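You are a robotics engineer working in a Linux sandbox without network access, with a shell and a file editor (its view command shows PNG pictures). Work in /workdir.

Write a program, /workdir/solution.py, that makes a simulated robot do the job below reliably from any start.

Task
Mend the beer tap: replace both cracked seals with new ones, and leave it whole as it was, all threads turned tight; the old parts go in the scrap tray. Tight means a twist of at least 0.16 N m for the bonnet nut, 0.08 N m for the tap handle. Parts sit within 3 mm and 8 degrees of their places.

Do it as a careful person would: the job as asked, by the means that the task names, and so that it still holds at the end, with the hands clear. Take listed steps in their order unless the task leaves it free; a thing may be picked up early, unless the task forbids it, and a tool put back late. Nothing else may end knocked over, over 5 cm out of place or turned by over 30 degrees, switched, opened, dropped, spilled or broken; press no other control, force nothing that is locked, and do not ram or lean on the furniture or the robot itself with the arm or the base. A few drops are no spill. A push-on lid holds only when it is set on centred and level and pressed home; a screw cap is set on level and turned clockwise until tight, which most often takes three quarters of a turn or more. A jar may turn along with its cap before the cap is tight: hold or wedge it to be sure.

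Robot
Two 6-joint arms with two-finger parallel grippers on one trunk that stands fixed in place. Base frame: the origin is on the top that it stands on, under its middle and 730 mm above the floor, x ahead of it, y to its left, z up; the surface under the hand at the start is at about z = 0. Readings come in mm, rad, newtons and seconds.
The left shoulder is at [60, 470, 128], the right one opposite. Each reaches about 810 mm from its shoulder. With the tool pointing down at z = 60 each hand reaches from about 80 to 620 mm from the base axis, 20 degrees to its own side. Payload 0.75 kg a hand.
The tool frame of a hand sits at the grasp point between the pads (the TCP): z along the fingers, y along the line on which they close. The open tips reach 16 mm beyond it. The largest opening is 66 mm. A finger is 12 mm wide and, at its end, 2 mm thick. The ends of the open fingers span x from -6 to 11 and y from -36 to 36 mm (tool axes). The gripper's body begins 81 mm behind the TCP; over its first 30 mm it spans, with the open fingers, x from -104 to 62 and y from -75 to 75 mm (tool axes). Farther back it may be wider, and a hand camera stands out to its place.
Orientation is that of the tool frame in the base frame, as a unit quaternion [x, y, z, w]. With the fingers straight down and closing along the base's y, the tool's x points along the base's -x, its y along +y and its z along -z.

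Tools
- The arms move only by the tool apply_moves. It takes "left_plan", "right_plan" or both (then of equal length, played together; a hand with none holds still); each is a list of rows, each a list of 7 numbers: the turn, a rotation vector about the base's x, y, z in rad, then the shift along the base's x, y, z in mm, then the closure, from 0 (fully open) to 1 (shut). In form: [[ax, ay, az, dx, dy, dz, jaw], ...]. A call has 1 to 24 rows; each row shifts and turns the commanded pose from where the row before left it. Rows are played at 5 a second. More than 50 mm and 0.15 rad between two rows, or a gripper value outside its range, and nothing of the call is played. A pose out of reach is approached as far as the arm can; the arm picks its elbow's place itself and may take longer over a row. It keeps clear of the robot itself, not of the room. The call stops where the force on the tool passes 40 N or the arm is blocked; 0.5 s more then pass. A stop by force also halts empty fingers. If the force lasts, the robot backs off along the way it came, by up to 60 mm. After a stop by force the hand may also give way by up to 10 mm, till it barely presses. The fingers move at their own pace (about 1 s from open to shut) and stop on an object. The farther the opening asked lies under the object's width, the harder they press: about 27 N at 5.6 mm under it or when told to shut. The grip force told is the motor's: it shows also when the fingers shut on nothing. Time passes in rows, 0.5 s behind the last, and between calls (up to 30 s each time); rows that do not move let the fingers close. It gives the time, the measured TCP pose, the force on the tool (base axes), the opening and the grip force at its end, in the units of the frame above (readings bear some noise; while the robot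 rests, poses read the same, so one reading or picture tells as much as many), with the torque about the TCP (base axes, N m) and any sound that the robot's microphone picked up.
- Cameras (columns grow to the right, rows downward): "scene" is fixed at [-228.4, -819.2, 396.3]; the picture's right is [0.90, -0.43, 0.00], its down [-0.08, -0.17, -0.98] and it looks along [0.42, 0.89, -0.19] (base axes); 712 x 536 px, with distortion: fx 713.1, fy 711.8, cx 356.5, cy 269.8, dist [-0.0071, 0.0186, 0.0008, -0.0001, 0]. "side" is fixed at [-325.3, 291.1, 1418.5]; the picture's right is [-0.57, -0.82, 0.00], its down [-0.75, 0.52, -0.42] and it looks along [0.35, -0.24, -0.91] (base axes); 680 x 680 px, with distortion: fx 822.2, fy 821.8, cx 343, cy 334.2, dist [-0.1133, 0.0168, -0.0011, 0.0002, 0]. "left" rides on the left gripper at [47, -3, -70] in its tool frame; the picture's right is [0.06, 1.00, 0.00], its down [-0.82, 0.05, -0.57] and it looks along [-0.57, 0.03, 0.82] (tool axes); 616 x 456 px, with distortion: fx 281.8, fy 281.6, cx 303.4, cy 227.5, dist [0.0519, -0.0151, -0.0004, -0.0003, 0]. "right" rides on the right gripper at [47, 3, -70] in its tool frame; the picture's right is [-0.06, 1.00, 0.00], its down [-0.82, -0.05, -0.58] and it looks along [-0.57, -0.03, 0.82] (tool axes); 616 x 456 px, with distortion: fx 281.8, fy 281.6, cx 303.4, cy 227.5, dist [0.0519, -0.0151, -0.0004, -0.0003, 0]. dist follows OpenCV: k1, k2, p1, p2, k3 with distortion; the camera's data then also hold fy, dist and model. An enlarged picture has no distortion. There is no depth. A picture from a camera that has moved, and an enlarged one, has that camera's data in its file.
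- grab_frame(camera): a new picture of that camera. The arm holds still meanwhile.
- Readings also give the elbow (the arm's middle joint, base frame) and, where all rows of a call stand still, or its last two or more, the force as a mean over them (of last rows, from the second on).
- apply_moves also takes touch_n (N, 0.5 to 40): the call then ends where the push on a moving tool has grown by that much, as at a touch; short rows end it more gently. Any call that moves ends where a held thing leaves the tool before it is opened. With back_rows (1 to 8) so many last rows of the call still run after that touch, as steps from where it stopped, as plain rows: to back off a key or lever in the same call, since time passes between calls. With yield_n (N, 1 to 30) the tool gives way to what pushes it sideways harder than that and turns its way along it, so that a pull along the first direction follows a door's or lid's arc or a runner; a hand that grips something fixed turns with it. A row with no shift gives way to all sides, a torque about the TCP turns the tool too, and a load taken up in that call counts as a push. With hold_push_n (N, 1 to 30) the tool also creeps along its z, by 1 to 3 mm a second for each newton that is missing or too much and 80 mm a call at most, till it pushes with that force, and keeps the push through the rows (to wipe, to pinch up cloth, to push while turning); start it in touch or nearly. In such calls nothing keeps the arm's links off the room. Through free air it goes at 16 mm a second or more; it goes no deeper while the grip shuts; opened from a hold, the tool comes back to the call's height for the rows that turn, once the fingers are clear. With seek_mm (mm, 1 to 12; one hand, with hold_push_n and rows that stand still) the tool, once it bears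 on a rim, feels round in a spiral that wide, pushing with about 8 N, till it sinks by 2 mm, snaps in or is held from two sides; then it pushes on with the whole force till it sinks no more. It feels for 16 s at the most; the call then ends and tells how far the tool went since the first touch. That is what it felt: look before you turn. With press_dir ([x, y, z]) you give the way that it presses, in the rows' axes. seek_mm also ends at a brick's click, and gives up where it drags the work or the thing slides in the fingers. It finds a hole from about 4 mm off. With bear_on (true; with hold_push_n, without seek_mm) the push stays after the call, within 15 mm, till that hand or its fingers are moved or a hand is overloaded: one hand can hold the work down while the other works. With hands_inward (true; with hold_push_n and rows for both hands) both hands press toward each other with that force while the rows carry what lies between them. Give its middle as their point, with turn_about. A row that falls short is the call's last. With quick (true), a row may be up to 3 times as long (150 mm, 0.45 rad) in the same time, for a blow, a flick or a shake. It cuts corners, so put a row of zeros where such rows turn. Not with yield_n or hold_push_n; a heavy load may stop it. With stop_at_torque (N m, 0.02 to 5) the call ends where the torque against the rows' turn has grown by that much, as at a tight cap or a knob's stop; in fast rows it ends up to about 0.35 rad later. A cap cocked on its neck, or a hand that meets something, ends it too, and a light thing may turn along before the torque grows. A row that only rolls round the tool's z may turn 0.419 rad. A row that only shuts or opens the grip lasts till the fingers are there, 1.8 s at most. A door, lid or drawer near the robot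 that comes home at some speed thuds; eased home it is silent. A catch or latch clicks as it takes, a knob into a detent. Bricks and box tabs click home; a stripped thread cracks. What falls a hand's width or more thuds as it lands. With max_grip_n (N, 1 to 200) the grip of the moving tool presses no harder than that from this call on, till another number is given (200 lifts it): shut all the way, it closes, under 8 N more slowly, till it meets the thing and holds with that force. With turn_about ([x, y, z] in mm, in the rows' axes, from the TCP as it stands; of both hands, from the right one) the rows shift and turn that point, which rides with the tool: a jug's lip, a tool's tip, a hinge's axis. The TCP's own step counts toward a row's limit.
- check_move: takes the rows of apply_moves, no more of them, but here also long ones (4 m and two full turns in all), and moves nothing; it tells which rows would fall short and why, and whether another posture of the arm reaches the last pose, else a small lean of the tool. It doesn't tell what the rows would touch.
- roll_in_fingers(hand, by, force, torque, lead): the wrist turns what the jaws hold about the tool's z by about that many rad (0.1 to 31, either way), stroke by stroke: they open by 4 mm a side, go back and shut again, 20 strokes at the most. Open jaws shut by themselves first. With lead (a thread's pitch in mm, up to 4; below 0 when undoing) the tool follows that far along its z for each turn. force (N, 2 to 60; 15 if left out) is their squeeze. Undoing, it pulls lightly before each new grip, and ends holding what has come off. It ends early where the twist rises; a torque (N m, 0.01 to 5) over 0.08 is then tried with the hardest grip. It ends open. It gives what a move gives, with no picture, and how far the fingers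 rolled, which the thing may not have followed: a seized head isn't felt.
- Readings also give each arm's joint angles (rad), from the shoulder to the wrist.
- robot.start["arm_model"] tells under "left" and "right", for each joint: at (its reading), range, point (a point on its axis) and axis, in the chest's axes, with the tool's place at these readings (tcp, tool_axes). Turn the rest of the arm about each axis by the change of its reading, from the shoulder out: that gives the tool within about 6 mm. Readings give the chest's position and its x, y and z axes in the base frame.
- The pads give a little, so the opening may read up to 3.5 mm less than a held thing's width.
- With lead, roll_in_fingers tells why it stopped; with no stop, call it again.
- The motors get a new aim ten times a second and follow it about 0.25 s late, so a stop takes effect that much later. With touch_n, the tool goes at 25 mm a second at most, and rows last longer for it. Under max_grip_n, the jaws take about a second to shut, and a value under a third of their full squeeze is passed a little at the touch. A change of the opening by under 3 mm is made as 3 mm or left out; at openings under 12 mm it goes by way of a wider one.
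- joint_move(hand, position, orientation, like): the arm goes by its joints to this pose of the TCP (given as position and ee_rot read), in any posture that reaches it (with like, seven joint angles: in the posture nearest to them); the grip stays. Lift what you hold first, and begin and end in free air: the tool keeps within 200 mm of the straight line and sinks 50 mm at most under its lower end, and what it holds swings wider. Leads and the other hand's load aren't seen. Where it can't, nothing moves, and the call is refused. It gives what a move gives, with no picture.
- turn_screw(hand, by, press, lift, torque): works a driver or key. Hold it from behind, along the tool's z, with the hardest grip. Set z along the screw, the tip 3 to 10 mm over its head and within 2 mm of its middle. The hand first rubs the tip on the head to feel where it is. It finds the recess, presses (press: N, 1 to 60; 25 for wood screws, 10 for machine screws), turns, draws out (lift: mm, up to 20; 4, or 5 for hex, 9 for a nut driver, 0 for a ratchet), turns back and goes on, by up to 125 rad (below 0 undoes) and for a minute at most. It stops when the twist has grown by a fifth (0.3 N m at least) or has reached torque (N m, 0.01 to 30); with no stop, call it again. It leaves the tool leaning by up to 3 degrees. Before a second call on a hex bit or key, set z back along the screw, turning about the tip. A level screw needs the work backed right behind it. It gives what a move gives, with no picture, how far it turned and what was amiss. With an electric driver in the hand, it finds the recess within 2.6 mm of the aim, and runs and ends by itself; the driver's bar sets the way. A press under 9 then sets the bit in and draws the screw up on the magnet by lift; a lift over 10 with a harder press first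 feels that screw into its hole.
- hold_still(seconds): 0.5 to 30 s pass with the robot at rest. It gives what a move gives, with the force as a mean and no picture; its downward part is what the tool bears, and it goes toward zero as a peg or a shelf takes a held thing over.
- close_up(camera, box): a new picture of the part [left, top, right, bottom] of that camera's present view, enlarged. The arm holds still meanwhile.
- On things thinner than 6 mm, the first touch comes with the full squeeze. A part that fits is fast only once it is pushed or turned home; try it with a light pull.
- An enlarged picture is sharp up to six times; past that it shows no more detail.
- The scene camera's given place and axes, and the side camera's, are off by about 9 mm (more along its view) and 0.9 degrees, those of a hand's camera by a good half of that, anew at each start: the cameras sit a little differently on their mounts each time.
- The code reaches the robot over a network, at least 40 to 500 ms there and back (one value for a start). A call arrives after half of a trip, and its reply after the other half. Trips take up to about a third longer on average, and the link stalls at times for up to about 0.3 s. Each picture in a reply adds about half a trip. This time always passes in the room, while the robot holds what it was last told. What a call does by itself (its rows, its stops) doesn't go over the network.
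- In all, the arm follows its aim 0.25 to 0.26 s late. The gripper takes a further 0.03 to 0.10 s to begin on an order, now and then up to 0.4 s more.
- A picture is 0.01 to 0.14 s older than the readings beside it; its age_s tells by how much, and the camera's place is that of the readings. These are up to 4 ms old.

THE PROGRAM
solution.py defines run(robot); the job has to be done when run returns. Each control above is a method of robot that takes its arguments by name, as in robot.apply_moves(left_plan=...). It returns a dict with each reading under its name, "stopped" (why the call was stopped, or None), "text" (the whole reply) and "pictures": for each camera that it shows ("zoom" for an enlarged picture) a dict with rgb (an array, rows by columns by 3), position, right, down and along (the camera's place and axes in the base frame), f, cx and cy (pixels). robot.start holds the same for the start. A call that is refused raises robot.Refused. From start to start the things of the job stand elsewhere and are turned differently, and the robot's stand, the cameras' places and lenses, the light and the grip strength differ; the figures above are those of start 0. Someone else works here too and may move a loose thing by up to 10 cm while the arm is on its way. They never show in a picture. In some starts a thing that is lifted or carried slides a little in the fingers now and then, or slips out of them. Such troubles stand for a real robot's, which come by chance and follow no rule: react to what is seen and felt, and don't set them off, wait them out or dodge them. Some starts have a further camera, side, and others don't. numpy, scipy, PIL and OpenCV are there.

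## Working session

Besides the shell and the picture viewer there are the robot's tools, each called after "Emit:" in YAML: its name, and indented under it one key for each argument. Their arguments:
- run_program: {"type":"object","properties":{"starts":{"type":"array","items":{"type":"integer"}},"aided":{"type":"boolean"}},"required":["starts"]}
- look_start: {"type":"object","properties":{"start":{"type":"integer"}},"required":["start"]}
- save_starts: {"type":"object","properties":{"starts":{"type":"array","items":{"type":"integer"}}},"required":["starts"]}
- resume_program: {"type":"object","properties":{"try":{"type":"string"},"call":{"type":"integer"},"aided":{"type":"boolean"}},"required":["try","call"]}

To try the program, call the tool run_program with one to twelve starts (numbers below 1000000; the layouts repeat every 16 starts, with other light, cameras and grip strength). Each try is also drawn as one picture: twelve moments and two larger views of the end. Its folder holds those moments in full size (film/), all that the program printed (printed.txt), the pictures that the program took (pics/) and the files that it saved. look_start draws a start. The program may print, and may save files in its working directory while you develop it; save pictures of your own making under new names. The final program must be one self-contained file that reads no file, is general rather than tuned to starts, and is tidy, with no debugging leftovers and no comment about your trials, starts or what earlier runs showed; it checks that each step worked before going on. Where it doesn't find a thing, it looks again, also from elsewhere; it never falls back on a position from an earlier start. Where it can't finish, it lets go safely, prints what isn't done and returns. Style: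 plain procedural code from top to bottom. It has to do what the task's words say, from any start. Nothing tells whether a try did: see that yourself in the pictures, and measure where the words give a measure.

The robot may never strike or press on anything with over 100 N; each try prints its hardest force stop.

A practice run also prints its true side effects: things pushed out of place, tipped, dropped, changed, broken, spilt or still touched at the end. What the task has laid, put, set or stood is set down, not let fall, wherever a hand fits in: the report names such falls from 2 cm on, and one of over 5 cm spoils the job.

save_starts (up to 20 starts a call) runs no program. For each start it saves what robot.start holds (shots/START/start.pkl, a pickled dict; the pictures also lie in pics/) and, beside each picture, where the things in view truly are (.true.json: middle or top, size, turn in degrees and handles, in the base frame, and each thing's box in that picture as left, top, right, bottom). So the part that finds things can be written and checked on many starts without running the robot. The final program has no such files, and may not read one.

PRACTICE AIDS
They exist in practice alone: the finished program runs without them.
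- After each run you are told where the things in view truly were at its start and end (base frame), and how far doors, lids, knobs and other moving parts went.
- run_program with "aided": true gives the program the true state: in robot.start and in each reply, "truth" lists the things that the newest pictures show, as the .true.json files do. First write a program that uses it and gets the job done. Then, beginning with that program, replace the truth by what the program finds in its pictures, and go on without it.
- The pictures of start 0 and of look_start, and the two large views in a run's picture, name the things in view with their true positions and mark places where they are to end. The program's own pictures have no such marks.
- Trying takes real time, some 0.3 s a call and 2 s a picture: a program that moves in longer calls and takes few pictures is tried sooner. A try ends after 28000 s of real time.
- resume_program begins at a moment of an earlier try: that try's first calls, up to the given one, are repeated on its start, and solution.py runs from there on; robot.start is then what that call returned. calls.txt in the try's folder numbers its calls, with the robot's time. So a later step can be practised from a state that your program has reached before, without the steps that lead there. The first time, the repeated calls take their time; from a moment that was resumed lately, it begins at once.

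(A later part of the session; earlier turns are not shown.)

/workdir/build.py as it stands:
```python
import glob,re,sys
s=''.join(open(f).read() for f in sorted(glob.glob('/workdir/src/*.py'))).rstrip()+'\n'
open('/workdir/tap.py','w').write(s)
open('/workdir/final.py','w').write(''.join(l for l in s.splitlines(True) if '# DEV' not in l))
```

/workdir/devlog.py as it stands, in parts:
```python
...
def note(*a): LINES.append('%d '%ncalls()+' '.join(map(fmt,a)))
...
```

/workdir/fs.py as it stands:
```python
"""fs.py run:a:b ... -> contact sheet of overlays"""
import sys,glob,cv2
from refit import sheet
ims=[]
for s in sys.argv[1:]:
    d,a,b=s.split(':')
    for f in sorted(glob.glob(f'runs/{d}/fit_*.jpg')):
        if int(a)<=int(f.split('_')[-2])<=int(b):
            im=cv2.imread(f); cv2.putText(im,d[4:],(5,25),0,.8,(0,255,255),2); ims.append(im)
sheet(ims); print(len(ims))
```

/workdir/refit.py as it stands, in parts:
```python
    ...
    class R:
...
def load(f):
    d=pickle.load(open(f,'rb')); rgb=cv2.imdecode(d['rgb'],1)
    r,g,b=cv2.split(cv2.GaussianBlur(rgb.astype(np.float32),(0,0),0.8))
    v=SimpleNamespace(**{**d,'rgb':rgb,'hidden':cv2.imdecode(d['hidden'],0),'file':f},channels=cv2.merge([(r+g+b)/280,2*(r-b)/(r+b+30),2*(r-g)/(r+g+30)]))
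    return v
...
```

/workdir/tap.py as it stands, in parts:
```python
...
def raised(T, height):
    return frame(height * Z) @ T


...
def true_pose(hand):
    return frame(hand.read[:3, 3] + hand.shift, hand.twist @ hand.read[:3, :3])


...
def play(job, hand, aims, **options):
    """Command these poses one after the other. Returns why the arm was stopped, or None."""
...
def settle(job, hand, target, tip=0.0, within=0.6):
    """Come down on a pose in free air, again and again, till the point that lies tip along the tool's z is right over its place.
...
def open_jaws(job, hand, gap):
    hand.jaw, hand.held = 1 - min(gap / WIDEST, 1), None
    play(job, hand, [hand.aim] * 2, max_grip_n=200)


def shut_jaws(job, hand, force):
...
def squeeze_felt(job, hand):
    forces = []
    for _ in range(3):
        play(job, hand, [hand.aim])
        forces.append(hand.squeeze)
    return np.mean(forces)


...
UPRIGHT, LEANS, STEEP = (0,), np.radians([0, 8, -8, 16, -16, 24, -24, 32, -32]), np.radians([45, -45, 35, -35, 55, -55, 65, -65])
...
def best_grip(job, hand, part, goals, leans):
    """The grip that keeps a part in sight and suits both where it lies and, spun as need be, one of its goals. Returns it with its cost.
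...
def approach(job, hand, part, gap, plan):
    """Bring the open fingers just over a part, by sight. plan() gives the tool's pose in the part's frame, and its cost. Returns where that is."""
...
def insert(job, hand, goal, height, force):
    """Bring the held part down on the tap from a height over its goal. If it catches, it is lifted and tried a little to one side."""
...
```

```bash
cd /workdir; cat > tmp/q6.py <<'E'
import glob,pickle,numpy as np
from scipy.spatial.transform import Rotation
for d in sorted(glob.glob('runs/05[147]_*')):
    L=open(d+'/notes.txt').read().split('\n'); log=pickle.load(open(d+'/log.pkl','rb')); part=None; out=[]
    for i,l in enumerate(L):
        if 'TAKE' in l: part=l
        if ' gap ' in l and 'lower cracked' in part:
            c=int(l.split()[0]); r=log[c][2]; R=Rotation.from_quat(r['right_ee_rot']).as_matrix(); yaw=np.degrees(np.arctan2(-R[0,1],R[1,1]))
            f=lambda r:[(t['centre'],int(t['yaw']),t['tilt']) for t in r['truth'] if t['name']=='cracked seal' and t['centre'][2]>50]
            s=f(r); s0=f(log[c-2][2])
            if s: out.append('%s yaw%d/%d z%d t%d Fy%+d %s'%(l.split()[-1],yaw,s[0][1],s[0][0][2],s[0][2],r['right_wrist_force'][1]-log[c-2][2]['right_wrist_force'][1],'SLIP' if 'STOP' in L[i+1] else 'ok'))
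    print(d[5:],' | '.join(out))
E
python tmp/q6.py; python fs.py 057_start3:284:291 057_start3:377:377 057_start7:262:270
```

```text
051_start0 24.20 yaw85/-91 z93 t0 Fy+0 ok
051_start1 24.00 yaw0/-95 z93 t0 Fy-13 ok
051_start10 
051_start3 20.30 yaw0/-90 z93 t0 Fy-4 SLIP | 24.60 yaw0/-90 z93 t0 Fy-11 ok
051_start6 24.10 yaw-1/-94 z93 t1 Fy-3 ok
051_start9 24.50 yaw1/-90 z93 t0 Fy-8 ok
054_start1 19.80 yaw0/-96 z93 t0 Fy-2 SLIP | 24.00 yaw90/-100 z93 t0 Fy-7 ok
054_start10 24.20 yaw-92/-97 z93 t0 Fy+2 ok
054_start2 24.20 yaw0/-97 z93 t0 Fy-1 ok
054_start3 24.20 yaw0/-90 z93 t1 Fy+0 ok
054_start4 22.40 yaw2/-113 z93 t0 Fy-7 SLIP | 19.40 yaw-86/-113 z93 t0 Fy-2 ok
054_start5 24.10 yaw0/-88 z93 t0 Fy-12 ok
054_start8 20.20 yaw5/-101 z93 t0 Fy+5 ok
054_start9 24.10 yaw2/-88 z93 t1 Fy+1 ok
057_start1 23.80 yaw0/-100 z93 t0 Fy-8 ok
057_start11 24.30 yaw0/-92 z94 t0 Fy-18 ok
057_start13 20.10 yaw-87/-100 z93 t0 Fy-21 SLIP | 23.50 yaw-87/-104 z93 t1 Fy-1 ok
057_start2 20.20 yaw0/-91 z93 t0 Fy+4 SLIP | 24.20 yaw89/-91 z93 t0 Fy-4 ok
057_start3 19.90 yaw0/-104 z93 t0 Fy-10 SLIP | 19.90 yaw0/-108 z93 t0 Fy+4 SLIP | 19.50 yaw0/-112 z93 t0 Fy+2 SLIP | 22.60 yaw0/-113 z93 t0 Fy-3 ok
057_start7 19.80 yaw-3/-88 z93 t0 Fy-2 SLIP | 19.90 yaw-3/-88 z93 t0 Fy+2 SLIP | 24.30 yaw-3/-87 z93 t0 Fy-5 ok
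7
```

View /workdir/tmp/m.png

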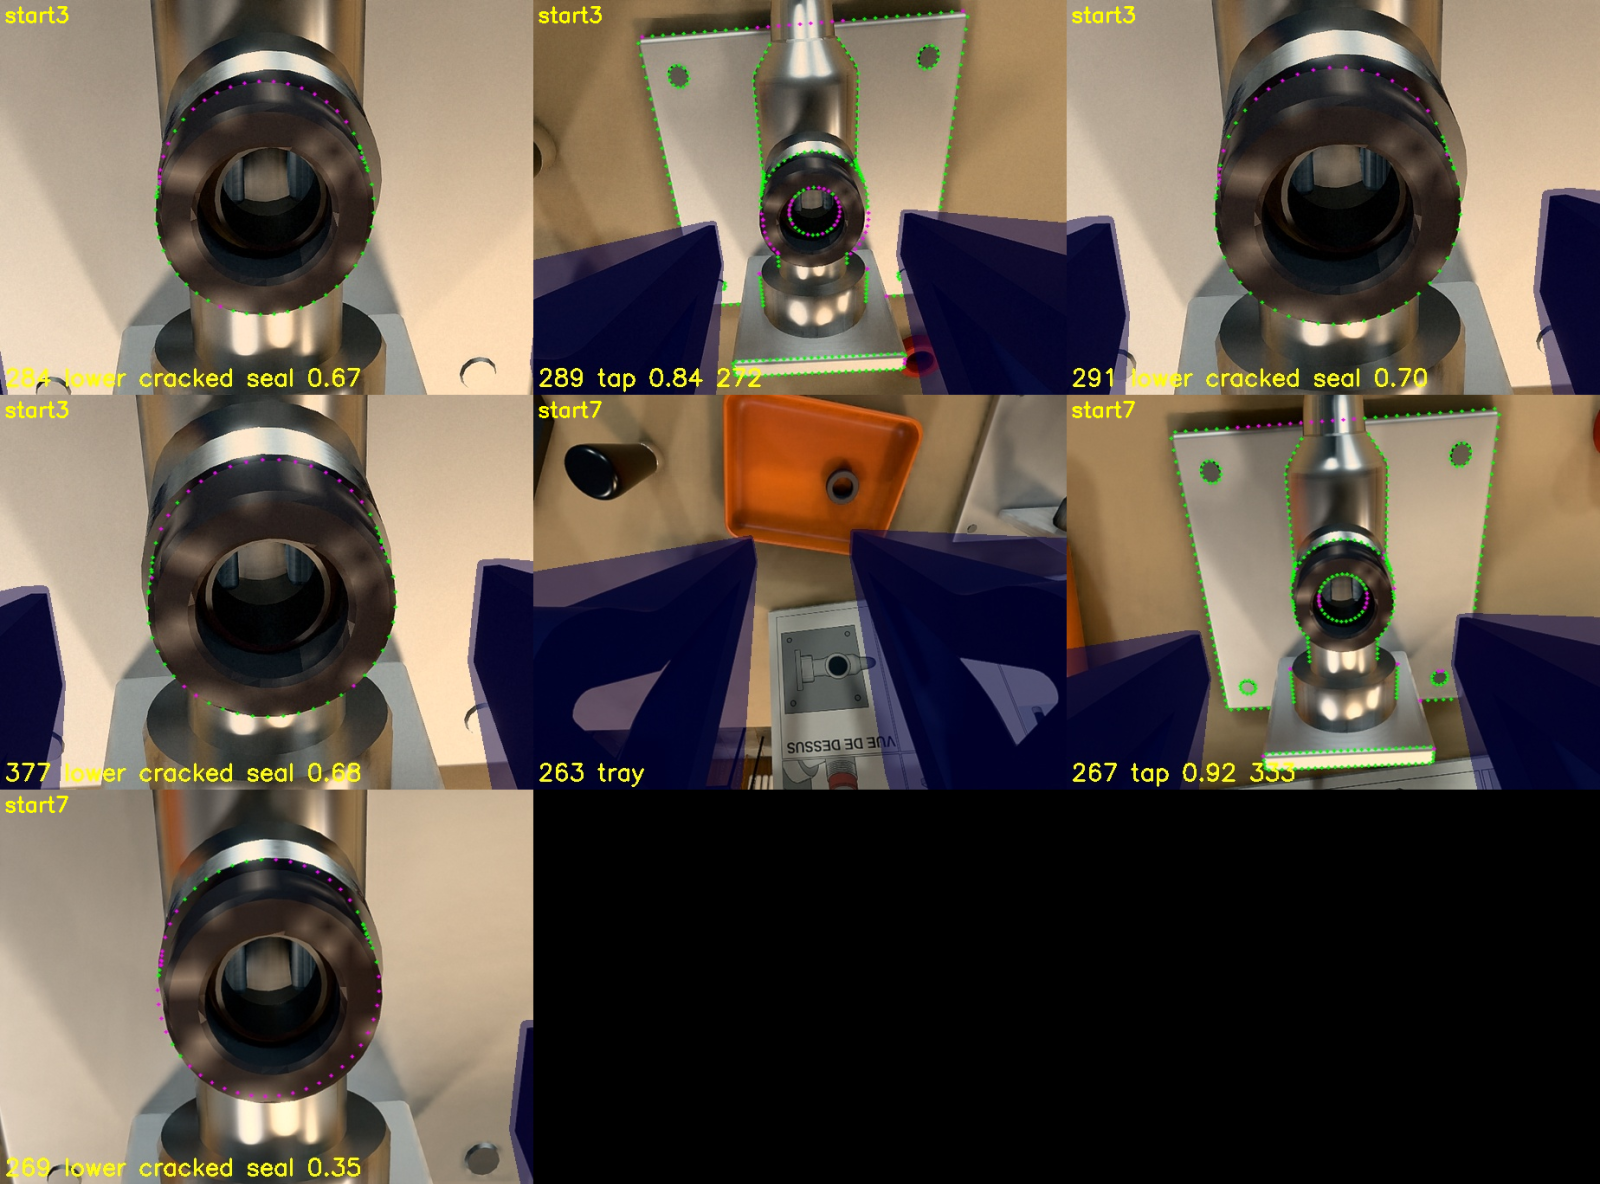

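```bash
cd /workdir; cat runs/05[147]_*/notes.txt | grep -A25 "TAKE.*upper cracked" | grep " gap " | awk '{print $NF}' | tr '\n' ' '; cat > solution.py <<'E'
import sys; sys.path.insert(0,'/workdir')
import numpy as np, tap, harness
from tap import *
from devlog import note
def tr(job):
    return [(t['centre'],t['tilt']) for t in job.robot.log[-1][2].get('truth') or [] if 'cracked' in t['name'] and t['centre'][2]>50]
def extra(job):
    hand=job.hands[1]; seal=job.old[0]
    T=approach(job,hand,seal,41,lambda:best_grip(job,hand,seal,[],LEANS))
    for dz,force in ((0,12),(1.5,12),(-1.5,12),(-3,12),(0,3),(1.5,3),(-1.5,3),(-3,3),(0,5),(1.5,5),(-1.5,5),(0,12),(0,7),(-1.5,7),(1.5,7)):
        settle(job,hand,raised(T,dz),15)
        z=true_pose(hand)[:3,3]-T[:3,3]
        shut_jaws(job,hand,force); f=squeeze_felt(job,hand); g=hand.gap; a=hand.aim; z0=hand.read[2,3]
        for k in range(8):
            play(job,hand,[raised(hand.aim,2)]*2)
            if hand.read[2,3]-z0>2.5: break
        note('GRIP',dz,force,z,'gap',g,f,'->',hand.read[2,3]-z0,hand.gap,tr(job))
        open_jaws(job,hand,41)
def run(robot): harness.run(robot,6,6,'057_start3',extra)
E
python -c "
import pickle,tap;print('call',pickle.load(open('runs/057_start3/job6.pkl','rb'))[1])"
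```

```text
24.40 24.40 24.60 23.80 23.80 23.80 24.40 24.20 24.50 24.20 24.20 24.10 24.40 24.10 24.40 24.40 24.00 24.50 23.00 24.10 call 275
```

Emit:
resume_program:
  try: "057_start3"
  call: 275
  aided: true

```text
start 3: the program ran to its end; ended at 905 s after 232 calls; force stops 0; side effects: tap lever is still touched; picture: runs/058_start3/film.png
truly, at the start (base frame, mm): new seal middle [317.0, 185.0, 5.0], turned 43.0 degrees; tap lever middle [175.0, 0.0, 109.0], turned -90.0 degrees; new seal middle [81.0, 6.0, 5.0], turned -64.0 degrees; bonnet nut middle [175.0, 0.0, 103.0], turned -90.0 degrees; tap handle middle [175.0, 0.0, 175.0], turned -90.0 degrees; tap scrap top [175.0, -274.0, 4.0], turned -107.0 degrees; leaflet middle [469.0, 99.0, 133.0], turned -90.0 degrees; spares block middle [215.0, 199.0, 8.0], turned -106.0 degrees; scrap tray middle [175.0, -274.0, 13.0], turned -107.0 degrees
truly, at the end (base frame, mm): new seal middle [305.0, 60.0, 5.0], turned 42.0 degrees; new seal middle [81.0, 6.0, 5.0], turned -64.0 degrees; bonnet nut middle [264.0, -118.0, 20.0], turned -122.0 degrees; tap handle middle [176.0, -118.0, 35.0], turned -176.0 degrees; cracked seal middle [172.0, -98.0, 12.0], turned -157.0 degrees; cracked seal middle [186.0, -259.0, 9.0], turned -69.0 degrees; tap scrap top [175.0, -274.0, 4.0], turned -107.0 degrees; spares block middle [215.0, 199.0, 8.0], turned -106.0 degrees; scrap tray middle [175.0, -274.0, 13.0], turned -107.0 degrees; leaflet middle [469.0, 99.0, 133.0], turned -90.0 degrees
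done 507
```

```bash
cd /workdir && grep GRIP runs/058_start3/notes.txt; ls; wc -l src/*.py final.py
```

```text
301 GRIP 0 12 [-0.1 -0.2 1.2] gap 23.40 14.00 -> 2.70 23.80 [([175.0, -1.0, 96.0], 0)]
319 GRIP 1.50 12 [-0.4 0.1 -0.4] gap 23.40 14.50 -> 3.70 23.40 [([174.0, -4.0, 97.0], 0)]
335 GRIP -1.50 12 [0.2 0.2 -0.7] gap 22.60 14.03 -> 2.90 22.60 [([174.0, -1.0, 96.0], 0)]
349 GRIP -3 12 [-0.3 -0.0 -3.1] gap 19.50 9.33 -> 3.50 19.90 [([174.0, -2.0, 96.0], 3)]
365 GRIP 0 3 [0.2 0.3 0.6] gap 19.90 3.50 -> 3.30 23.00 [([174.0, -1.0, 95.0], 6)]
377 GRIP 1.50 3 [-0.1 0.1 1.6] gap 23.00 4.40 -> 4.90 23.00 [([174.0, -3.0, 97.0], 5)]
395 GRIP -1.50 3 [-0.3 -0.7 -3.2] gap 20.30 2.23 -> 5.30 20.30 [([172.0, -3.0, 103.0], 4)]
409 GRIP -3 3 [0.5 0.3 -3.2] gap 20.70 3.67 -> 2.70 20.70 [([172.0, -4.0, 98.0], 12)]
424 GRIP 0 5 [0.0 0.1 -1.4] gap 18.30 4.10 -> 4.60 18.70 [([168.0, -3.0, 101.0], 19)]
436 GRIP 1.50 5 [0.1 -0.0 0.9] gap 0.00 25.87 -> 3.00 0.00 []
448 GRIP -1.50 5 [-0.3 0.5 -1.3] gap 13.70 6.13 -> 2.80 0.00 []
465 GRIP 0 12 [0.0 0.5 1.8] gap 0.00 2.47 -> 3.50 0.00 []
477 GRIP 0 7 [0.2 -0.4 0.1] gap 0.00 9.33 -> 3.40 0.00 []
491 GRIP -1.50 7 [-0.3 0.4 -1.0] gap 13.70 6.70 -> 5.60 0.00 []
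506 GRIP 1.50 7 [-0.1 0.2 -0.1] gap 13.70 4.97 -> 2.80 0.00 []
__pycache__
ba0.py
build.py
cal_data.py
cal_fing.py
cal_he.py
cal_tap.py
cal_tap2.py
cal_tap3.py
cal_tap4.py
dev.py
devlog.py
dq.py
ed.py
final.py
fits.py
fs.py
go.sh
harness.py
he0.py
lay.py
lg.py
models0.py
models1.py
mont.py
nt.sh
off.py
pics
raw.py
refit.py
runs
shots
solution.py
src
src_ctx4
src_ctx5
src_ctx6
start0
t_E.py
t_E2.py
t_fing.py
t_he.py
t_map.py
t_map2.py
t_map3.py
t_scale.py
t_tap.py
tap.py
tmp
undef.py
vis.py
    85 src/a_geom.py
   180 src/b_things.py
   110 src/c_edges.py
   166 src/d_arm.py
   388 src/e_see.py
   169 src/f_plan.py
   608 src/g_job.py
  1663 final.py
  3369 total
```

```bash
cd /workdir && cat solution.py; cat go.sh; cat harness.py
```

```text
import sys; sys.path.insert(0,'/workdir')
import numpy as np, tap, harness
from tap import *
from devlog import note
def tr(job):
    return [(t['centre'],t['tilt']) for t in job.robot.log[-1][2].get('truth') or [] if 'cracked' in t['name'] and t['centre'][2]>50]
def extra(job):
    hand=job.hands[1]; seal=job.old[0]
    T=approach(job,hand,seal,41,lambda:best_grip(job,hand,seal,[],LEANS))
    for dz,force in ((0,12),(1.5,12),(-1.5,12),(-3,12),(0,3),(1.5,3),(-1.5,3),(-3,3),(0,5),(1.5,5),(-1.5,5),(0,12),(0,7),(-1.5,7),(1.5,7)):
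        settle(job,hand,raised(T,dz),15)
        z=true_pose(hand)[:3,3]-T[:3,3]
        shut_jaws(job,hand,force); f=squeeze_felt(job,hand); g=hand.gap; a=hand.aim; z0=hand.read[2,3]
        for k in range(8):
            play(job,hand,[raised(hand.aim,2)]*2)
            if hand.read[2,3]-z0>2.5: break
        note('GRIP',dz,force,z,'gap',g,f,'->',hand.read[2,3]-z0,hand.gap,tr(job))
        open_jaws(job,hand,41)
def run(robot): harness.run(robot,6,6,'057_start3',extra)
#!/bin/bash
# go.sh [first last resume]
python build.py
cat > solution.py <<EOT
import sys; sys.path.insert(0,'/workdir')
import harness
def run(robot): harness.run(robot,${1:-0},${2:-99},${3:+'$3'})
EOT
if [ -n "$3" ]; then python -c "
import pickle,tap;print('call',pickle.load(open('runs/$3/job$1.pkl','rb'))[1])"; fi
import sys,pickle,traceback,json,os
import dev,devlog,tap
from devlog import note
def run(robot,first=0,last=99,resume=None,extra=None):
    robot=dev.Rec(robot); robot.base=0; devlog.ROBOT[0]=robot; devlog.ON[0]=True
    tap.print=lambda *a: None
    try:
        if resume:
            job,robot.base=pickle.load(open(f'/workdir/runs/{resume}/job{first}.pkl','rb')); job.robot=robot; refresh(job)
        else: job=tap.begin(robot)
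        steps=[('survey',None,None)]+tap.steps_of(job)
        for i,(name,step,part) in list(enumerate(steps))[first:last]:
            note('==',i,name); tap.persist(job,step,part) if step else tap.survey(job); truth(robot)
            job.robot=None; pickle.dump((job,devlog.ncalls()),open(f'job{i+1}.pkl','wb')); job.robot=robot
        if extra: extra(job)
        elif last>len(steps):
            for h in job.hands: tap.park(job,h)
        print('done',devlog.ncalls())
    except Exception as e:
        note(traceback.format_exc()); print(devlog.ncalls(),[l for l in devlog.LINES if ' == ' in l[:9]][-1:],repr(e), '' if isinstance(e,tap.Trouble) else traceback.format_exc()[-600:])
    finally:
        print(' | '.join(l.replace('TROUBLE the','') for l in devlog.LINES if 'TROUBLE' in l[:14])[:400])
        robot.save(); devlog.flush()
def truth(robot):
    for n,k,r in robot.log[::-1]:
        if r.get('truth') and n=='close_up':
            note('   TRUTH',str([(t['name'][-6:],*map(int,t['centre']),int(t['yaw']),t.get('tilt')) for t in r['truth'] if 'centre' in t and any(x in t['name'] for x in('handle','lever','nut','seal'))]).replace(', ',',').replace("'",'')); return

def refresh(job):
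    class R:
        start={'pictures':{h:{'f':1,'cx':1,'cy':1,'rgb':tap.np.zeros((1,1,3))} for h in('left','right')}}
    tr,sw=tap.take_readings,tap.swing_to; tap.take_readings=tap.swing_to=lambda *a:None
    new=tap.begin(R); tap.take_readings,tap.swing_to=tr,sw
    things=lambda j:[j.tap,j.tray,j.block,j.leaflet,j.robot_body]+j.parts
    for a,b in zip(things(job),things(new)):
        vars(a).update({**vars(b),'pose':tap.NOWHERE if a.pose[2,3]<-1000 else a.pose})
    for k,v in vars(new).items(): vars(job).setdefault(k,v)
    for a,b in zip(job.hands,new.hands):
        for k,v in vars(b).items(): vars(a).setdefault(k,v)
```

```bash
cd /workdir && cat src/g_job.py | head -330
```

```text
# ---------------------------------------------------------------- looking for things
SWEEPS = (0, -1.3, 1.3)


def seat_of(job, part):
    return raised(job.tap.pose, part.seat)


def is_seated(job, part):
    return part in job.fitted and norm(middle_of(part) - carry(seat_of(job, part), part.bounds[0].mean(0))) < 3 and tilt_of(part.pose) < 0.12


def is_scrapped(job, part):
    return box_distance(job.tray.blocks[0], carry(inv(job.tray.pose), middle_of(part) * [1, 1, 0])) <= 0 and middle_of(part)[2] < 25


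def look_at(job, hand, part):
    """Correct the hand's pose by the tap, then the part's. Tells whether the part is about where it is thought to be."""
    sight_tap(job, hand)
    if part not in job.fitted:
        return sight_loose(job, hand, part)
    return sight_on_neck(job, hand, part) if part is job.new[0] else sight_part(job, hand, part, play_of(0.06, 2))


def inspect(job, part):
    """Go and look at a part with a free hand. Tells whether it is there."""
    point = carry(part.pose, part.hold * Z)
    for hand in sorted(job.hands, key=lambda hand: norm(hand.shoulder - point)):
        pose = None if hand.held else lookout(job, hand, point, [] if part in job.fitted else [job.tap] + job.fitted)
        if pose is not None:
            open_jaws(job, hand, WIDEST)
            travel(job, hand, pose)
            return look_at(job, hand, part)
    return False


def sweep(job, yaw):
    """Views of the whole table from high above it."""
    views = []
    for hand in job.hands:
        for x in (50, 140, 230, 320):
            travel(job, hand, tool_pose([x, hand.side * 170, 335], hand.side * yaw))
            if hand.mount is None:
                calibrate_camera(job, hand)
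            views.append(take_view(job, hand))
    return views


def steady(job, views):
    """Correct the poses of views by the tap, where they show it."""
    for view in views:
        view.pose = frame(view.read[:3, 3] + view.hand.shift, view.hand.twist @ view.read[:3, :3]) @ view.hand.mount
        if not correct_by_tap(job, view, 1.5):
            correct_by_tap(job, view, 4)
    return views


def try_spots(job, part, views):
    """Inspect the places where views show something like a loose part. Tells whether it was found."""
    for spot in spots_of(job, views, part)[:4]:
        note("   spot", spot)  # DEV
        part.pose = frame(spot * [1, 1, 0])
        if inspect(job, part):
            return True
    part.pose = NOWHERE
    return False


def find(job, part):
    """Look for a part where it was last, on the tap or off it, and then all over the table."""
    note("FIND", part.name)  # DEV
    last = middle_of(part)
    job.fitted = [other for other in job.fitted if other is not part]
    if is_placed(part):
        if norm(last[:2] - job.tap.pose[:2, 3]) < 25:
            job.fitted.append(part)
            part.pose = seat_of(job, part)
            if inspect(job, part):
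                return
            job.fitted.remove(part)
        part.pose = frame([*last[:2], surface_at(job, last)])
        if inspect(job, part):
            return
    part.pose = NOWHERE
    for yaw in SWEEPS:
        views = steady(job, sweep(job, yaw))
        map_table(job, views)
        if try_spots(job, part, views):
            return
    raise Trouble(f"the {part.name} can't be found")


def find_tray_again(job, hand):
    """Look down on the tray; if it isn't there any more, look all over the table."""
    for yaw in (None, *SWEEPS):
        if yaw is not None:
            map_table(job, steady(job, sweep(job, yaw)))
        pose = lookout(job, hand, job.tray.pose[:3, 3] + 90 * Z, []) if is_placed(job.tray) else None
        if pose is not None:
            travel(job, hand, pose)
            view = take_view(job, hand)
            seen = find_tray([view])
            note("   tray", seen is not None and seen[:3, 3] - job.tray.pose[:3, 3]); keep(view, "tray", job.tray, seen)  # DEV
            if seen is not None:
                job.tray.pose = seen
                return
    raise Trouble("the scrap tray can't be found")


def survey(job):
    """Find the tap, what stands around it, and both new seals."""
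    for yaw in SWEEPS:
        views = sweep(job, yaw)
        if find_tap(job, views):
            break
    else:
        raise Trouble("the tap can't be found")
    for part in job.fitted:
        part.pose = seat_of(job, part)
    map_table(job, steady(job, views))
    for seal in job.new:
        if not try_spots(job, seal, views):
            find(job, seal)
    note("SURVEY", job.tap.pose[:3, 3], np.degrees(heading(job.tap.pose)), [s.pose[:2, 3].round() for s in job.new])  # DEV


# ---------------------------------------------------------------- taking and placing
def approach(job, hand, part, gap, plan):
    """Bring the open fingers just over a part, by sight. plan() gives the tool's pose in the part's frame, and its cost. Returns where that is."""
    open_jaws(job, hand, max(gap, 50))
    for _ in range(4):
        grip, cost = plan()
        if np.isinf(cost):
            raise Trouble(f"the {hand.name} hand can't get at the {part.name}")
        rise = max(outline_points(part)[:, 2].max() + 30 - (part.pose @ grip)[2, 3], 35)
        note("   grip", cost, np.degrees(np.r_[lean_and_yaw(hand, part.pose @ grip)]))  # DEV
        travel(job, hand, raised(part.pose @ grip, rise))
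        before = part.pose
        if not look_at(job, hand, part):
            raise Trouble(f"the {part.name} isn't where it was")
        if norm(part.pose[:3, 3] - before[:3, 3]) < 6 and norm(part.pose[:3, 2] - before[:3, 2]) < 0.12:
            part.pose = frame(part.pose[:3, 3], rot(turn_between(before[:3, 2], part.pose[:3, 2])) @ before[:3, :3])
            break
    else:
        raise Trouble(f"the {part.name} can't be made out")
    open_jaws(job, hand, gap)
    steer(job, hand, [raised(part.pose @ grip, rise)], 15)
    settle(job, hand, raised(part.pose @ grip, 10), part.pad[2], 2)
    if part in job.fitted:
        sight_tap(job, hand)
    sight_part(job, hand, part, play_of(0.02, 1.5))
    return part.pose @ grip


def take(job, hand, part, goals, leans):
    """Grip a part so that it can be brought to one of the goals."""
    note("TAKE", hand.name, part.name)  # DEV
    settle(job, hand, approach(job, hand, part, opening_for(part), lambda: best_grip(job, hand, part, goals, leans)), part.pad[2])
    if part.squeeze:
        shut_jaws(job, hand, part.squeeze)
    else:
        pinch(job, hand, part)
    note("   gap", hand.gap)  # DEV
    if not part.width - 6.5 < hand.gap < part.width + 2:
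        raise Trouble(f"the fingers missed the {part.name}")
    clasp(hand, part)


def hook_out(job, ring):
    """Get a ring out of a place that is too narrow to grip it in: draw it with a finger in its bore, and carry it on by its wall."""
    hand = min(free_hands(job), key=lambda hand: best_hook(job, hand, ring)[1])
    note("HOOK", hand.name)  # DEV
    start = approach(job, hand, ring, WIDEST, lambda: best_hook(job, hand, ring))
    away = unit((start[:3, 3] - middle_of(ring)) @ start[:3, 1] * start[:3, 1])
    lower(job, hand, start, ring.pad[2], 10, 0, np.inf)
    shut_jaws(job, hand, 8)
    end = frame(DRAW * away) @ start
    ring.pose = frame((DRAW + WIDEST / 2 - 10) * away) @ ring.pose
    sunk = max(ring.pose[2, 3] - surface_at(job, middle_of(ring)), 0)
    note("   wall", hand.gap, sunk)  # DEV
    steer(job, hand, [raised(start, 25), raised(start, 25), raised(end, 25)], 10)
    lower(job, hand, raised(end, 3 - sunk), ring.pad[2], 10, 0, np.inf)
    ring.pose = raised(ring.pose, -sunk)
    open_jaws(job, hand, 15)
    steer(job, hand, [raised(end, 50)], 10)
    open_jaws(job, hand, WIDEST)
    if not look_at(job, hand, ring):
        raise Trouble(f"the {ring.name} hasn't followed the finger")


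def check_held(job, hand):
    """Make sure that the held part is still in the fingers. Tells whether it was seen there, not just felt."""
    part = hand.held
    if hand.gap > part.width - 7:
        if sight_held(job, hand):
            return True
        if part.squeeze or squeeze_felt(job, hand) > 0.8:
            return False
    hand.held = None
    raise Trouble(f"the {part.name} isn't in the fingers")


def lift(job, hand):
    """Lift the held part clear of where it sat."""
    part = hand.held
    steer(job, hand, [raised(true_pose(hand), rise_for(job, part, part.pose) + SLACK)], 10)
    job.fitted = [other for other in job.fitted if other is not part]
    check_held(job, hand)


def let_go(job, hand, part):
    open_jaws(job, hand, part.width + 12)
    here = true_pose(hand)
    steer(job, hand, [raised(here, max(outline_points(part)[:, 2].max() + 30 - here[2, 3], 25) + SLACK)], 15)


def bring_over(job, hand, goal):
    """Carry the held part over its goal, and look at it and at the tap. Tells whether both were seen."""
    for _ in range(3):
        above = raised(goal, rise_for(job, hand.held, goal)) @ hand.grip
        travel(job, hand, above)
        settle(job, hand, above, within=2.5)
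        grip, seen = hand.grip, check_held(job, hand)
        if np.isinf(pose_costs(job, hand, hand.held, [goal @ hand.grip], 20, hand.held.width + 12)[0]):
            raise Trouble(f"the {hand.held.name} sits badly in the fingers")
        if norm(rotvec(grip[:3, :3].T @ hand.grip[:3, :3])) < 0.08:
            return sight_tap(job, hand) and seen
    return False


def foot_in(hand):
    """How far along the tool's z the lowest end of the held part lies."""
    return carry(inv(hand.grip), hand.held.bounds[0][0, 2] * Z)[2]


def lower(job, hand, target, tip, height, force, slack):
    """Line the tool up at a height over a pose, and lower it till it bears with force or, without one, is there.

    Where it catches more than slack above that pose, it is moved round in a small circle or two. Tells whether it got down.
    """
    settle(job, hand, raised(target, height), tip, 0.5 if height > 8 else 1.5)
    free, catches = hand.push, []
    while height > -18:
        above, load = true_pose(hand)[2, 3] - target[2, 3], hand.push - free
        note("   down", height, carry(true_pose(hand), tip * Z) - carry(target, tip * Z), load)  # DEV
        if above < slack and (load > (force or 4) or not force and above < 0.7):
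            return True
        if above < slack or load < 3:
            height -= 3 if above > 5 else 1.5
            steer(job, hand, [raised(target, height)], 4)
            continue
        catches.append(above)
        radius = 1 + sum(abs(catch - above) < 2 for catch in catches)
        if radius > 3:
            break
        steer(job, hand, [frame([radius * np.cos(a), radius * np.sin(a), height]) @ target for a in np.arange(14) * 0.5] + [raised(target, height)])
    return False


def line_up(job, hand, goal):
    if not bring_over(job, hand, goal):
        raise Trouble(f"the {hand.held.name} can't be lined up with the tap")


def insert(job, hand, goal, height, force):
    """Bring the held part down on the tap from a height over its goal. If it catches, it is lifted and tried a little to one side."""
    for aside in ((0, 0), (0.7, 0), (-0.7, 0), (0, 1), (0, -1), (1.4, 0), (-1.4, 0)):
        if lower(job, hand, frame(job.tap.pose[:3, :2] @ aside) @ goal @ hand.grip, foot_in(hand), height, force, 4.5):
            return
        lift(job, hand)
        line_up(job, hand, goal)
    raise Trouble(f"the {hand.held.name} doesn't go down into its place")


def set_down(job, hand, goals):
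    """Stand the held part on the table or in the tray. A seal, or a part gripped very low, is let go just above it."""
    part = hand.held
    tips = carry(hand.grip, np.vstack([finger_points(opening_for(part), side) for side in (-1, 1)]))
    drop = max(4 - tips[:, 2].min(), 3 * (part in job.old + job.new))
    goal = best_goal(job, hand, (raised(goal, drop) for goal in goals))
    note("SET DOWN", hand.name, hand.held.name, goal[:3, 3], drop)  # DEV
    bring_over(job, hand, goal)
    lower(job, hand, goal @ hand.grip, foot_in(hand), 8, 0 if drop else 4, np.inf)
    part.pose = frame([*part.pose[:2, 3], goal[2, 3] - drop], goal[:3, :3])
    let_go(job, hand, part)
    if not look_at(job, hand, part):
        raise Trouble(f"the {part.name} isn't where it was put")


def put_aside(job, hand):
    set_down(job, hand, islice(free_spots(job, hand.held, [hand], job.tap.pose[:3, 3] + hand.side * 60 * Y), 60))


def free_hands(job):
    return [hand for hand in job.hands if not hand.held]


def best_hand(job, hands, part, goals, leans):
    """Which of these hands can best bring a part to one of its goals, and at what cost."""
    return min(((hand, best_grip(job, hand, part, goals, leans)[1] + 0.3 * hand.side) for hand in hands), key=lambda choice: choice[1])


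def make_ready(job, hands, part, goals, leans):
    """See to it that one of these hands can bring a part to one of its goals. Returns that hand.

    If need be, the part is first hooked out of a narrow place, stood up, or moved to where both hands reach it.
    """
    for attempt in range(5):
        hand, cost = best_hand(job, hands, part, goals, leans)
        note("   ready?", hand.name, cost)  # DEV
        if cost < 22 + 10 * attempt or part in job.fitted and cost < np.inf:
            return hand
        spots = list(islice(free_spots(job, part, hands[-1:] + free_hands(job), (job.tap.pose[:3, 3] + part.pose[:3, 3]) / 2), 8))
        ways = LEANS if tilt_of(part.pose) < 0.9 else STEEP
        helper, cost = best_hand(job, free_hands(job), part, spots[:1], ways)
        if cost > 22 + 10 * attempt and part in job.old + job.new and part not in job.fitted and tilt_of(part.pose) < 0.9:
            hook_out(job, part)
        else:
            take(job, helper, part, spots[:1], ways)
            lift(job, helper)
            set_down(job, helper, spots)
    raise Trouble(f"there is no way to get at the {part.name}")


def fetch(job, hands, part, goals, leans):
    """Pick a part up with the hand that can best bring it to one of its goals. Returns that hand."""
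    hand = make_ready(job, hands, part, goals, leans)
    take(job, hand, part, goals, leans)
    lift(job, hand)
    return hand
```

```bash
cd /workdir && cat src/g_job.py | tail -n +331
```

```text
# ---------------------------------------------------------------- threads
STROKE, STROKE_RISE = 5.6, 1.2


def roll(job, hand, angle, step=0.4, **options):
    """Turn the tool about its own axis, clockwise from above if angle is positive."""
    n = int(abs(angle) / step) + 1
    return play(job, hand, [hand.aim @ frame(R=rot(angle * (i + 1) / n * Z)) for i in range(n)], **options)


def roll_to(job, hand, wrist, **options):
    return roll(job, hand, wrist - joints_for(hand, hand.aim)[5], **options)


def regrip(job, hand, part, wrist, height):
    """Let go of a part that stands about this high on its thread, roll the wrist back and grip it again."""
    open_jaws(job, hand, part.width + 10)
    part.pose = raised(seat_of(job, part), np.clip(height, 0, part.thread))
    roll_to(job, hand, wrist)
    sunk = part.pose[2, 3] + part.hold - true_pose(hand)[2, 3]
    if abs(sunk) > 2:
        play(job, hand, [raised(hand.aim, 15), raised(hand.aim, 15), raised(hand.aim, 0.7 * sunk)])
    note("   regrip", sunk, part.pose[2, 3] + part.hold - true_pose(hand)[2, 3], true_pose(hand)[:2, 3] - part.pose[:2, 3])  # DEV
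    shut_jaws(job, hand, part.squeeze)
    clasp(hand, part)


def comes_off(job, hand):
    """Pull at the held part. If its thread holds, the hand goes back."""
    aim, height = hand.aim, hand.read[2, 3]
    for pull in (13, 17, 21, 25):
        play(job, hand, [raised(aim, pull)] * 3)
        note("   pull", pull, hand.read[2, 3] - height, hand.push, hand.gap)  # DEV
        if hand.read[2, 3] - height > 7:
            return True
        if hand.push < -16:
            break
    play(job, hand, [aim] * 2)
    return False


def turn_tight(job, hand, part):
    """One clockwise stroke. Tells whether the part came to the end of its thread and has borne well over the twist asked."""
    if not roll_to(job, hand, STROKE / 2 - 0.2, step=0.3, stop_at_torque=part.tight):
        return False
    twists = []
    for _ in range(6):
        roll(job, hand, 0.06)
        twists.append(hand.moment)
    note("   twists", np.array(twists) * 100)  # DEV
    return np.median(twists[-3:]) > part.tight + 0.15


# ---------------------------------------------------------------- the steps
def unscrew(job, part):
    if part not in job.fitted:
        return
    hand, _ = best_hand(job, job.hands, part, [], UPRIGHT)
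    take(job, hand, part, [], UPRIGHT)
    for stroke in range(12):
        if comes_off(job, hand):
            break
        regrip(job, hand, part, STROKE / 2, stroke * STROKE_RISE)
        roll_to(job, hand, -STROKE / 2, **({"stop_at_torque": 0.45} if stroke else {}))
    else:
        raise Trouble(f"the {part.name} doesn't come off")
    roll_to(job, hand, joints_for(hand, hand.aim)[0])
    lift(job, hand)
    put_aside(job, hand)


def scrap(job, seal):
    hand = job.hands[1]
    if is_scrapped(job, seal):
        return
    find_tray_again(job, hand)
    fetch(job, [hand], seal, tray_spots(job)[:5], LEANS)
    set_down(job, hand, tray_spots(job))
    if not is_scrapped(job, seal):
        raise Trouble(f"the {seal.name} isn't in the tray")


def lay_ready(job, seal):
    """The left hand is to hold the lever, so the right one has to reach the seal that goes under it."""
    left, right = job.hands
    other, seat = job.new[1], [seat_of(job, seal)]
    costs = [best_grip(job, right, spare, seat, LEANS)[1] for spare in job.new]
    note("   right costs", costs)  # DEV
    if min(costs) > 22:
        costs = [100 + best_grip(job, left, spare, [], LEANS)[1] for spare in job.new]
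    if costs[1] < costs[0]:
        seal.pose, other.pose = other.pose, seal.pose
    make_ready(job, [right], seal, seat, LEANS)


def draw_lever(job, lever):
    left = job.hands[0]
    if lever in job.fitted:
        take(job, left, lever, [], LEANS)
        lift(job, left)
    park(job, left)


def leave_in_seat(job, hand, part):
    """Let go of a part on the tap and look at it."""
    part.pose = seat_of(job, part)
    job.fitted = [other for other in job.fitted if other is not part] + [part]
    let_go(job, hand, part)
    if not look_at(job, hand, part):
        raise Trouble(f"the {part.name} isn't on the tap")


def put_seal_on(job, seal, height):
    hand = fetch(job, free_hands(job), seal, [seat_of(job, seal)], LEANS)
    goal = best_goal(job, hand, [seat_of(job, seal)])
    line_up(job, hand, goal)
    insert(job, hand, goal, height, 0)
    leave_in_seat(job, hand, seal)


def centre_seal(job, hand, seal):
    """Close the fingers lightly round the neck's axis, crosswise to how they stand, so that a perched seal drops round the spigot."""
    poses = [seat_of(job, seal) @ grip_on(seal, spin, 0) for spin in SPINS]
    crosswise = np.array([abs(T[:3, 1] @ true_pose(hand)[:3, 1]) for T in poses])
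    pose = poses[np.argmin(pose_costs(job, hand, seal, poses, 0) + 20 * crosswise)]
    note("CENTRE", np.degrees(lean_and_yaw(hand, pose)[1]))  # DEV
    open_jaws(job, hand, opening_for(seal))
    travel(job, hand, raised(pose, 20))
    settle(job, hand, raised(pose, 10), seal.pad[2], 2)
    sight_tap(job, hand)
    settle(job, hand, pose, seal.pad[2], 0.8)
    open_jaws(job, hand, seal.width - 1)
    leave_in_seat(job, hand, seal)


def fit_lower_seal(job, seal):
    if seal not in job.fitted:
        put_seal_on(job, seal, 9)
    for _ in range(4):
        centre_seal(job, free_hands(job)[-1], seal)
        if is_seated(job, seal):
            return
    raise Trouble(f"the {seal.name} doesn't drop into its seat")


def fit_upper_seal(job, seal):
    if not is_seated(job, seal):
        put_seal_on(job, seal, 44)
    if not is_seated(job, seal):
        raise Trouble(f"the {seal.name} isn't in its seat")


def fit_lever(job, lever):
    goal, seal = seat_of(job, lever), job.new[0]
    if not is_seated(job, lever):
        hand = next((hand for hand in job.hands if hand.held is lever), None) or fetch(job, job.hands, lever, [goal], LEANS)
        line_up(job, hand, goal)
        if not sight_on_neck(job, hand, seal):
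            find(job, seal)
            fit_lower_seal(job, seal)
            line_up(job, hand, goal)
        seal.pose = seat_of(job, seal)
        insert(job, hand, goal, 31, 3)
        leave_in_seat(job, hand, lever)
    if not is_seated(job, lever):
        raise Trouble("the lever isn't in its seat")


def screw_on(job, part):
    goal = raised(seat_of(job, part), part.thread)
    if part in job.fitted:
        hand, _ = best_hand(job, job.hands, part, [], UPRIGHT)
        take(job, hand, part, [], UPRIGHT)
        regrip(job, hand, part, -STROKE / 2, part.thread)
    else:
        hand = fetch(job, job.hands, part, [goal], UPRIGHT)
        goal = goal @ frame(R=rot((joints_for(hand, as_read(hand, goal @ hand.grip))[5] + STROKE / 2) * Z))
        line_up(job, hand, goal)
        insert(job, hand, goal, 34 if part is job.nut else 11, 5)
    for stroke in range(10):
        if turn_tight(job, hand, part):
            break
        if stroke == 0 and comes_off(job, hand):
            raise Trouble(f"the {part.name} doesn't catch its thread")
        regrip(job, hand, part, -STROKE / 2, part.thread - (stroke + 1) * STROKE_RISE)
    else:
        raise Trouble(f"the {part.name} doesn't get tight")
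    leave_in_seat(job, hand, part)
    if not is_seated(job, part):
        raise Trouble(f"the {part.name} isn't in its seat")


# ---------------------------------------------------------------- the job
def begin(robot):
    job = SimpleNamespace(robot=robot, hands=[make_hand(robot, "left", 1), make_hand(robot, "right", -1)], robot_body=make_robot(),
                          tap=make_tap(NOWHERE), leaflet=make_leaflet(), tray=make_tray(), block=make_block(),
                          handle=make_handle(), nut=make_nut(), lever=make_lever())
    job.old = [make_seal("lower cracked seal", DARK, NECK_TOP, 5.5, 12), make_seal("upper cracked seal", DARK, NECK_TOP + 20, 5, 12)]
    job.new = [make_seal("lower new seal", RED, NECK_TOP, 4.5, None), make_seal("upper new seal", RED, NECK_TOP + 20, 4.5, None)]
    job.fitted = [job.handle, job.nut, job.lever] + job.old
    job.parts = job.fitted + job.new
    take_readings(job, robot.start)
    for hand in job.hands:
        swing_to(job, hand, tool_pose([200, hand.side * 380, 340], 0))
        hand.parked = True
    return job


def steps_of(job):
    return [("unscrew the tap handle", unscrew, job.handle),
            ("unscrew the bonnet nut", unscrew, job.nut),
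            ("scrap the upper cracked seal", scrap, job.old[1]),
            ("lay a new seal ready", lay_ready, job.new[0]),
            ("draw the lever out", draw_lever, job.lever),
            ("scrap the lower cracked seal", scrap, job.old[0]),
            ("fit the lower new seal", fit_lower_seal, job.new[0]),
            ("put the lever back", fit_lever, job.lever),
            ("fit the upper new seal", fit_upper_seal, job.new[1]),
            ("screw the bonnet nut tight", screw_on, job.nut),
            ("screw the tap handle tight", screw_on, job.handle)]


def recover(job, part):
    """After a mishap, get the hands clear, and find out where the part in work is."""
    for hand in job.hands:
        if not hand.held and not hand.parked:
            open_jaws(job, hand, max(hand.gap, part.width + 12))
            steer(job, hand, [raised(true_pose(hand), np.clip(300 - hand.read[2, 3], 0, 50))], 15)
        elif hand.held is part:
            lift(job, hand)
            if part is not job.lever:
                put_aside(job, hand)
            return
    find(job, part)


def persist(job, step, part):
    """Do a step, and after a mishap do it again."""
    for attempt in range(6):
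        try:
            if attempt:
                recover(job, part)
            return step(job, part)
        except Trouble as trouble:
            note("TROUBLE", trouble)  # DEV
            print(f"Mishap: {trouble}.")
            last = trouble
    raise last


def give_up(job):
    """Put down what the hands hold, as gently as can be, and take them away."""
    for hand in job.hands:
        try:
            if hand.held:
                lift(job, hand)
                put_aside(job, hand)
        except Trouble as trouble:
            print(f"Mishap: {trouble}.")
        open_jaws(job, hand, WIDEST)


def run(robot):
    job = begin(robot)
    to_do = steps_of(job)
    try:
        survey(job)
        while to_do:
            persist(job, *to_do[0][1:])
            to_do.pop(0)
        for hand in job.hands:
            park(job, hand)
        print("The tap is mended.")
    except Trouble as trouble:
        print(f"Stopped: {trouble}. Not done: {', '.join(name for name, _, _ in to_do) or 'take the hands away'}.")
        give_up(job)
```

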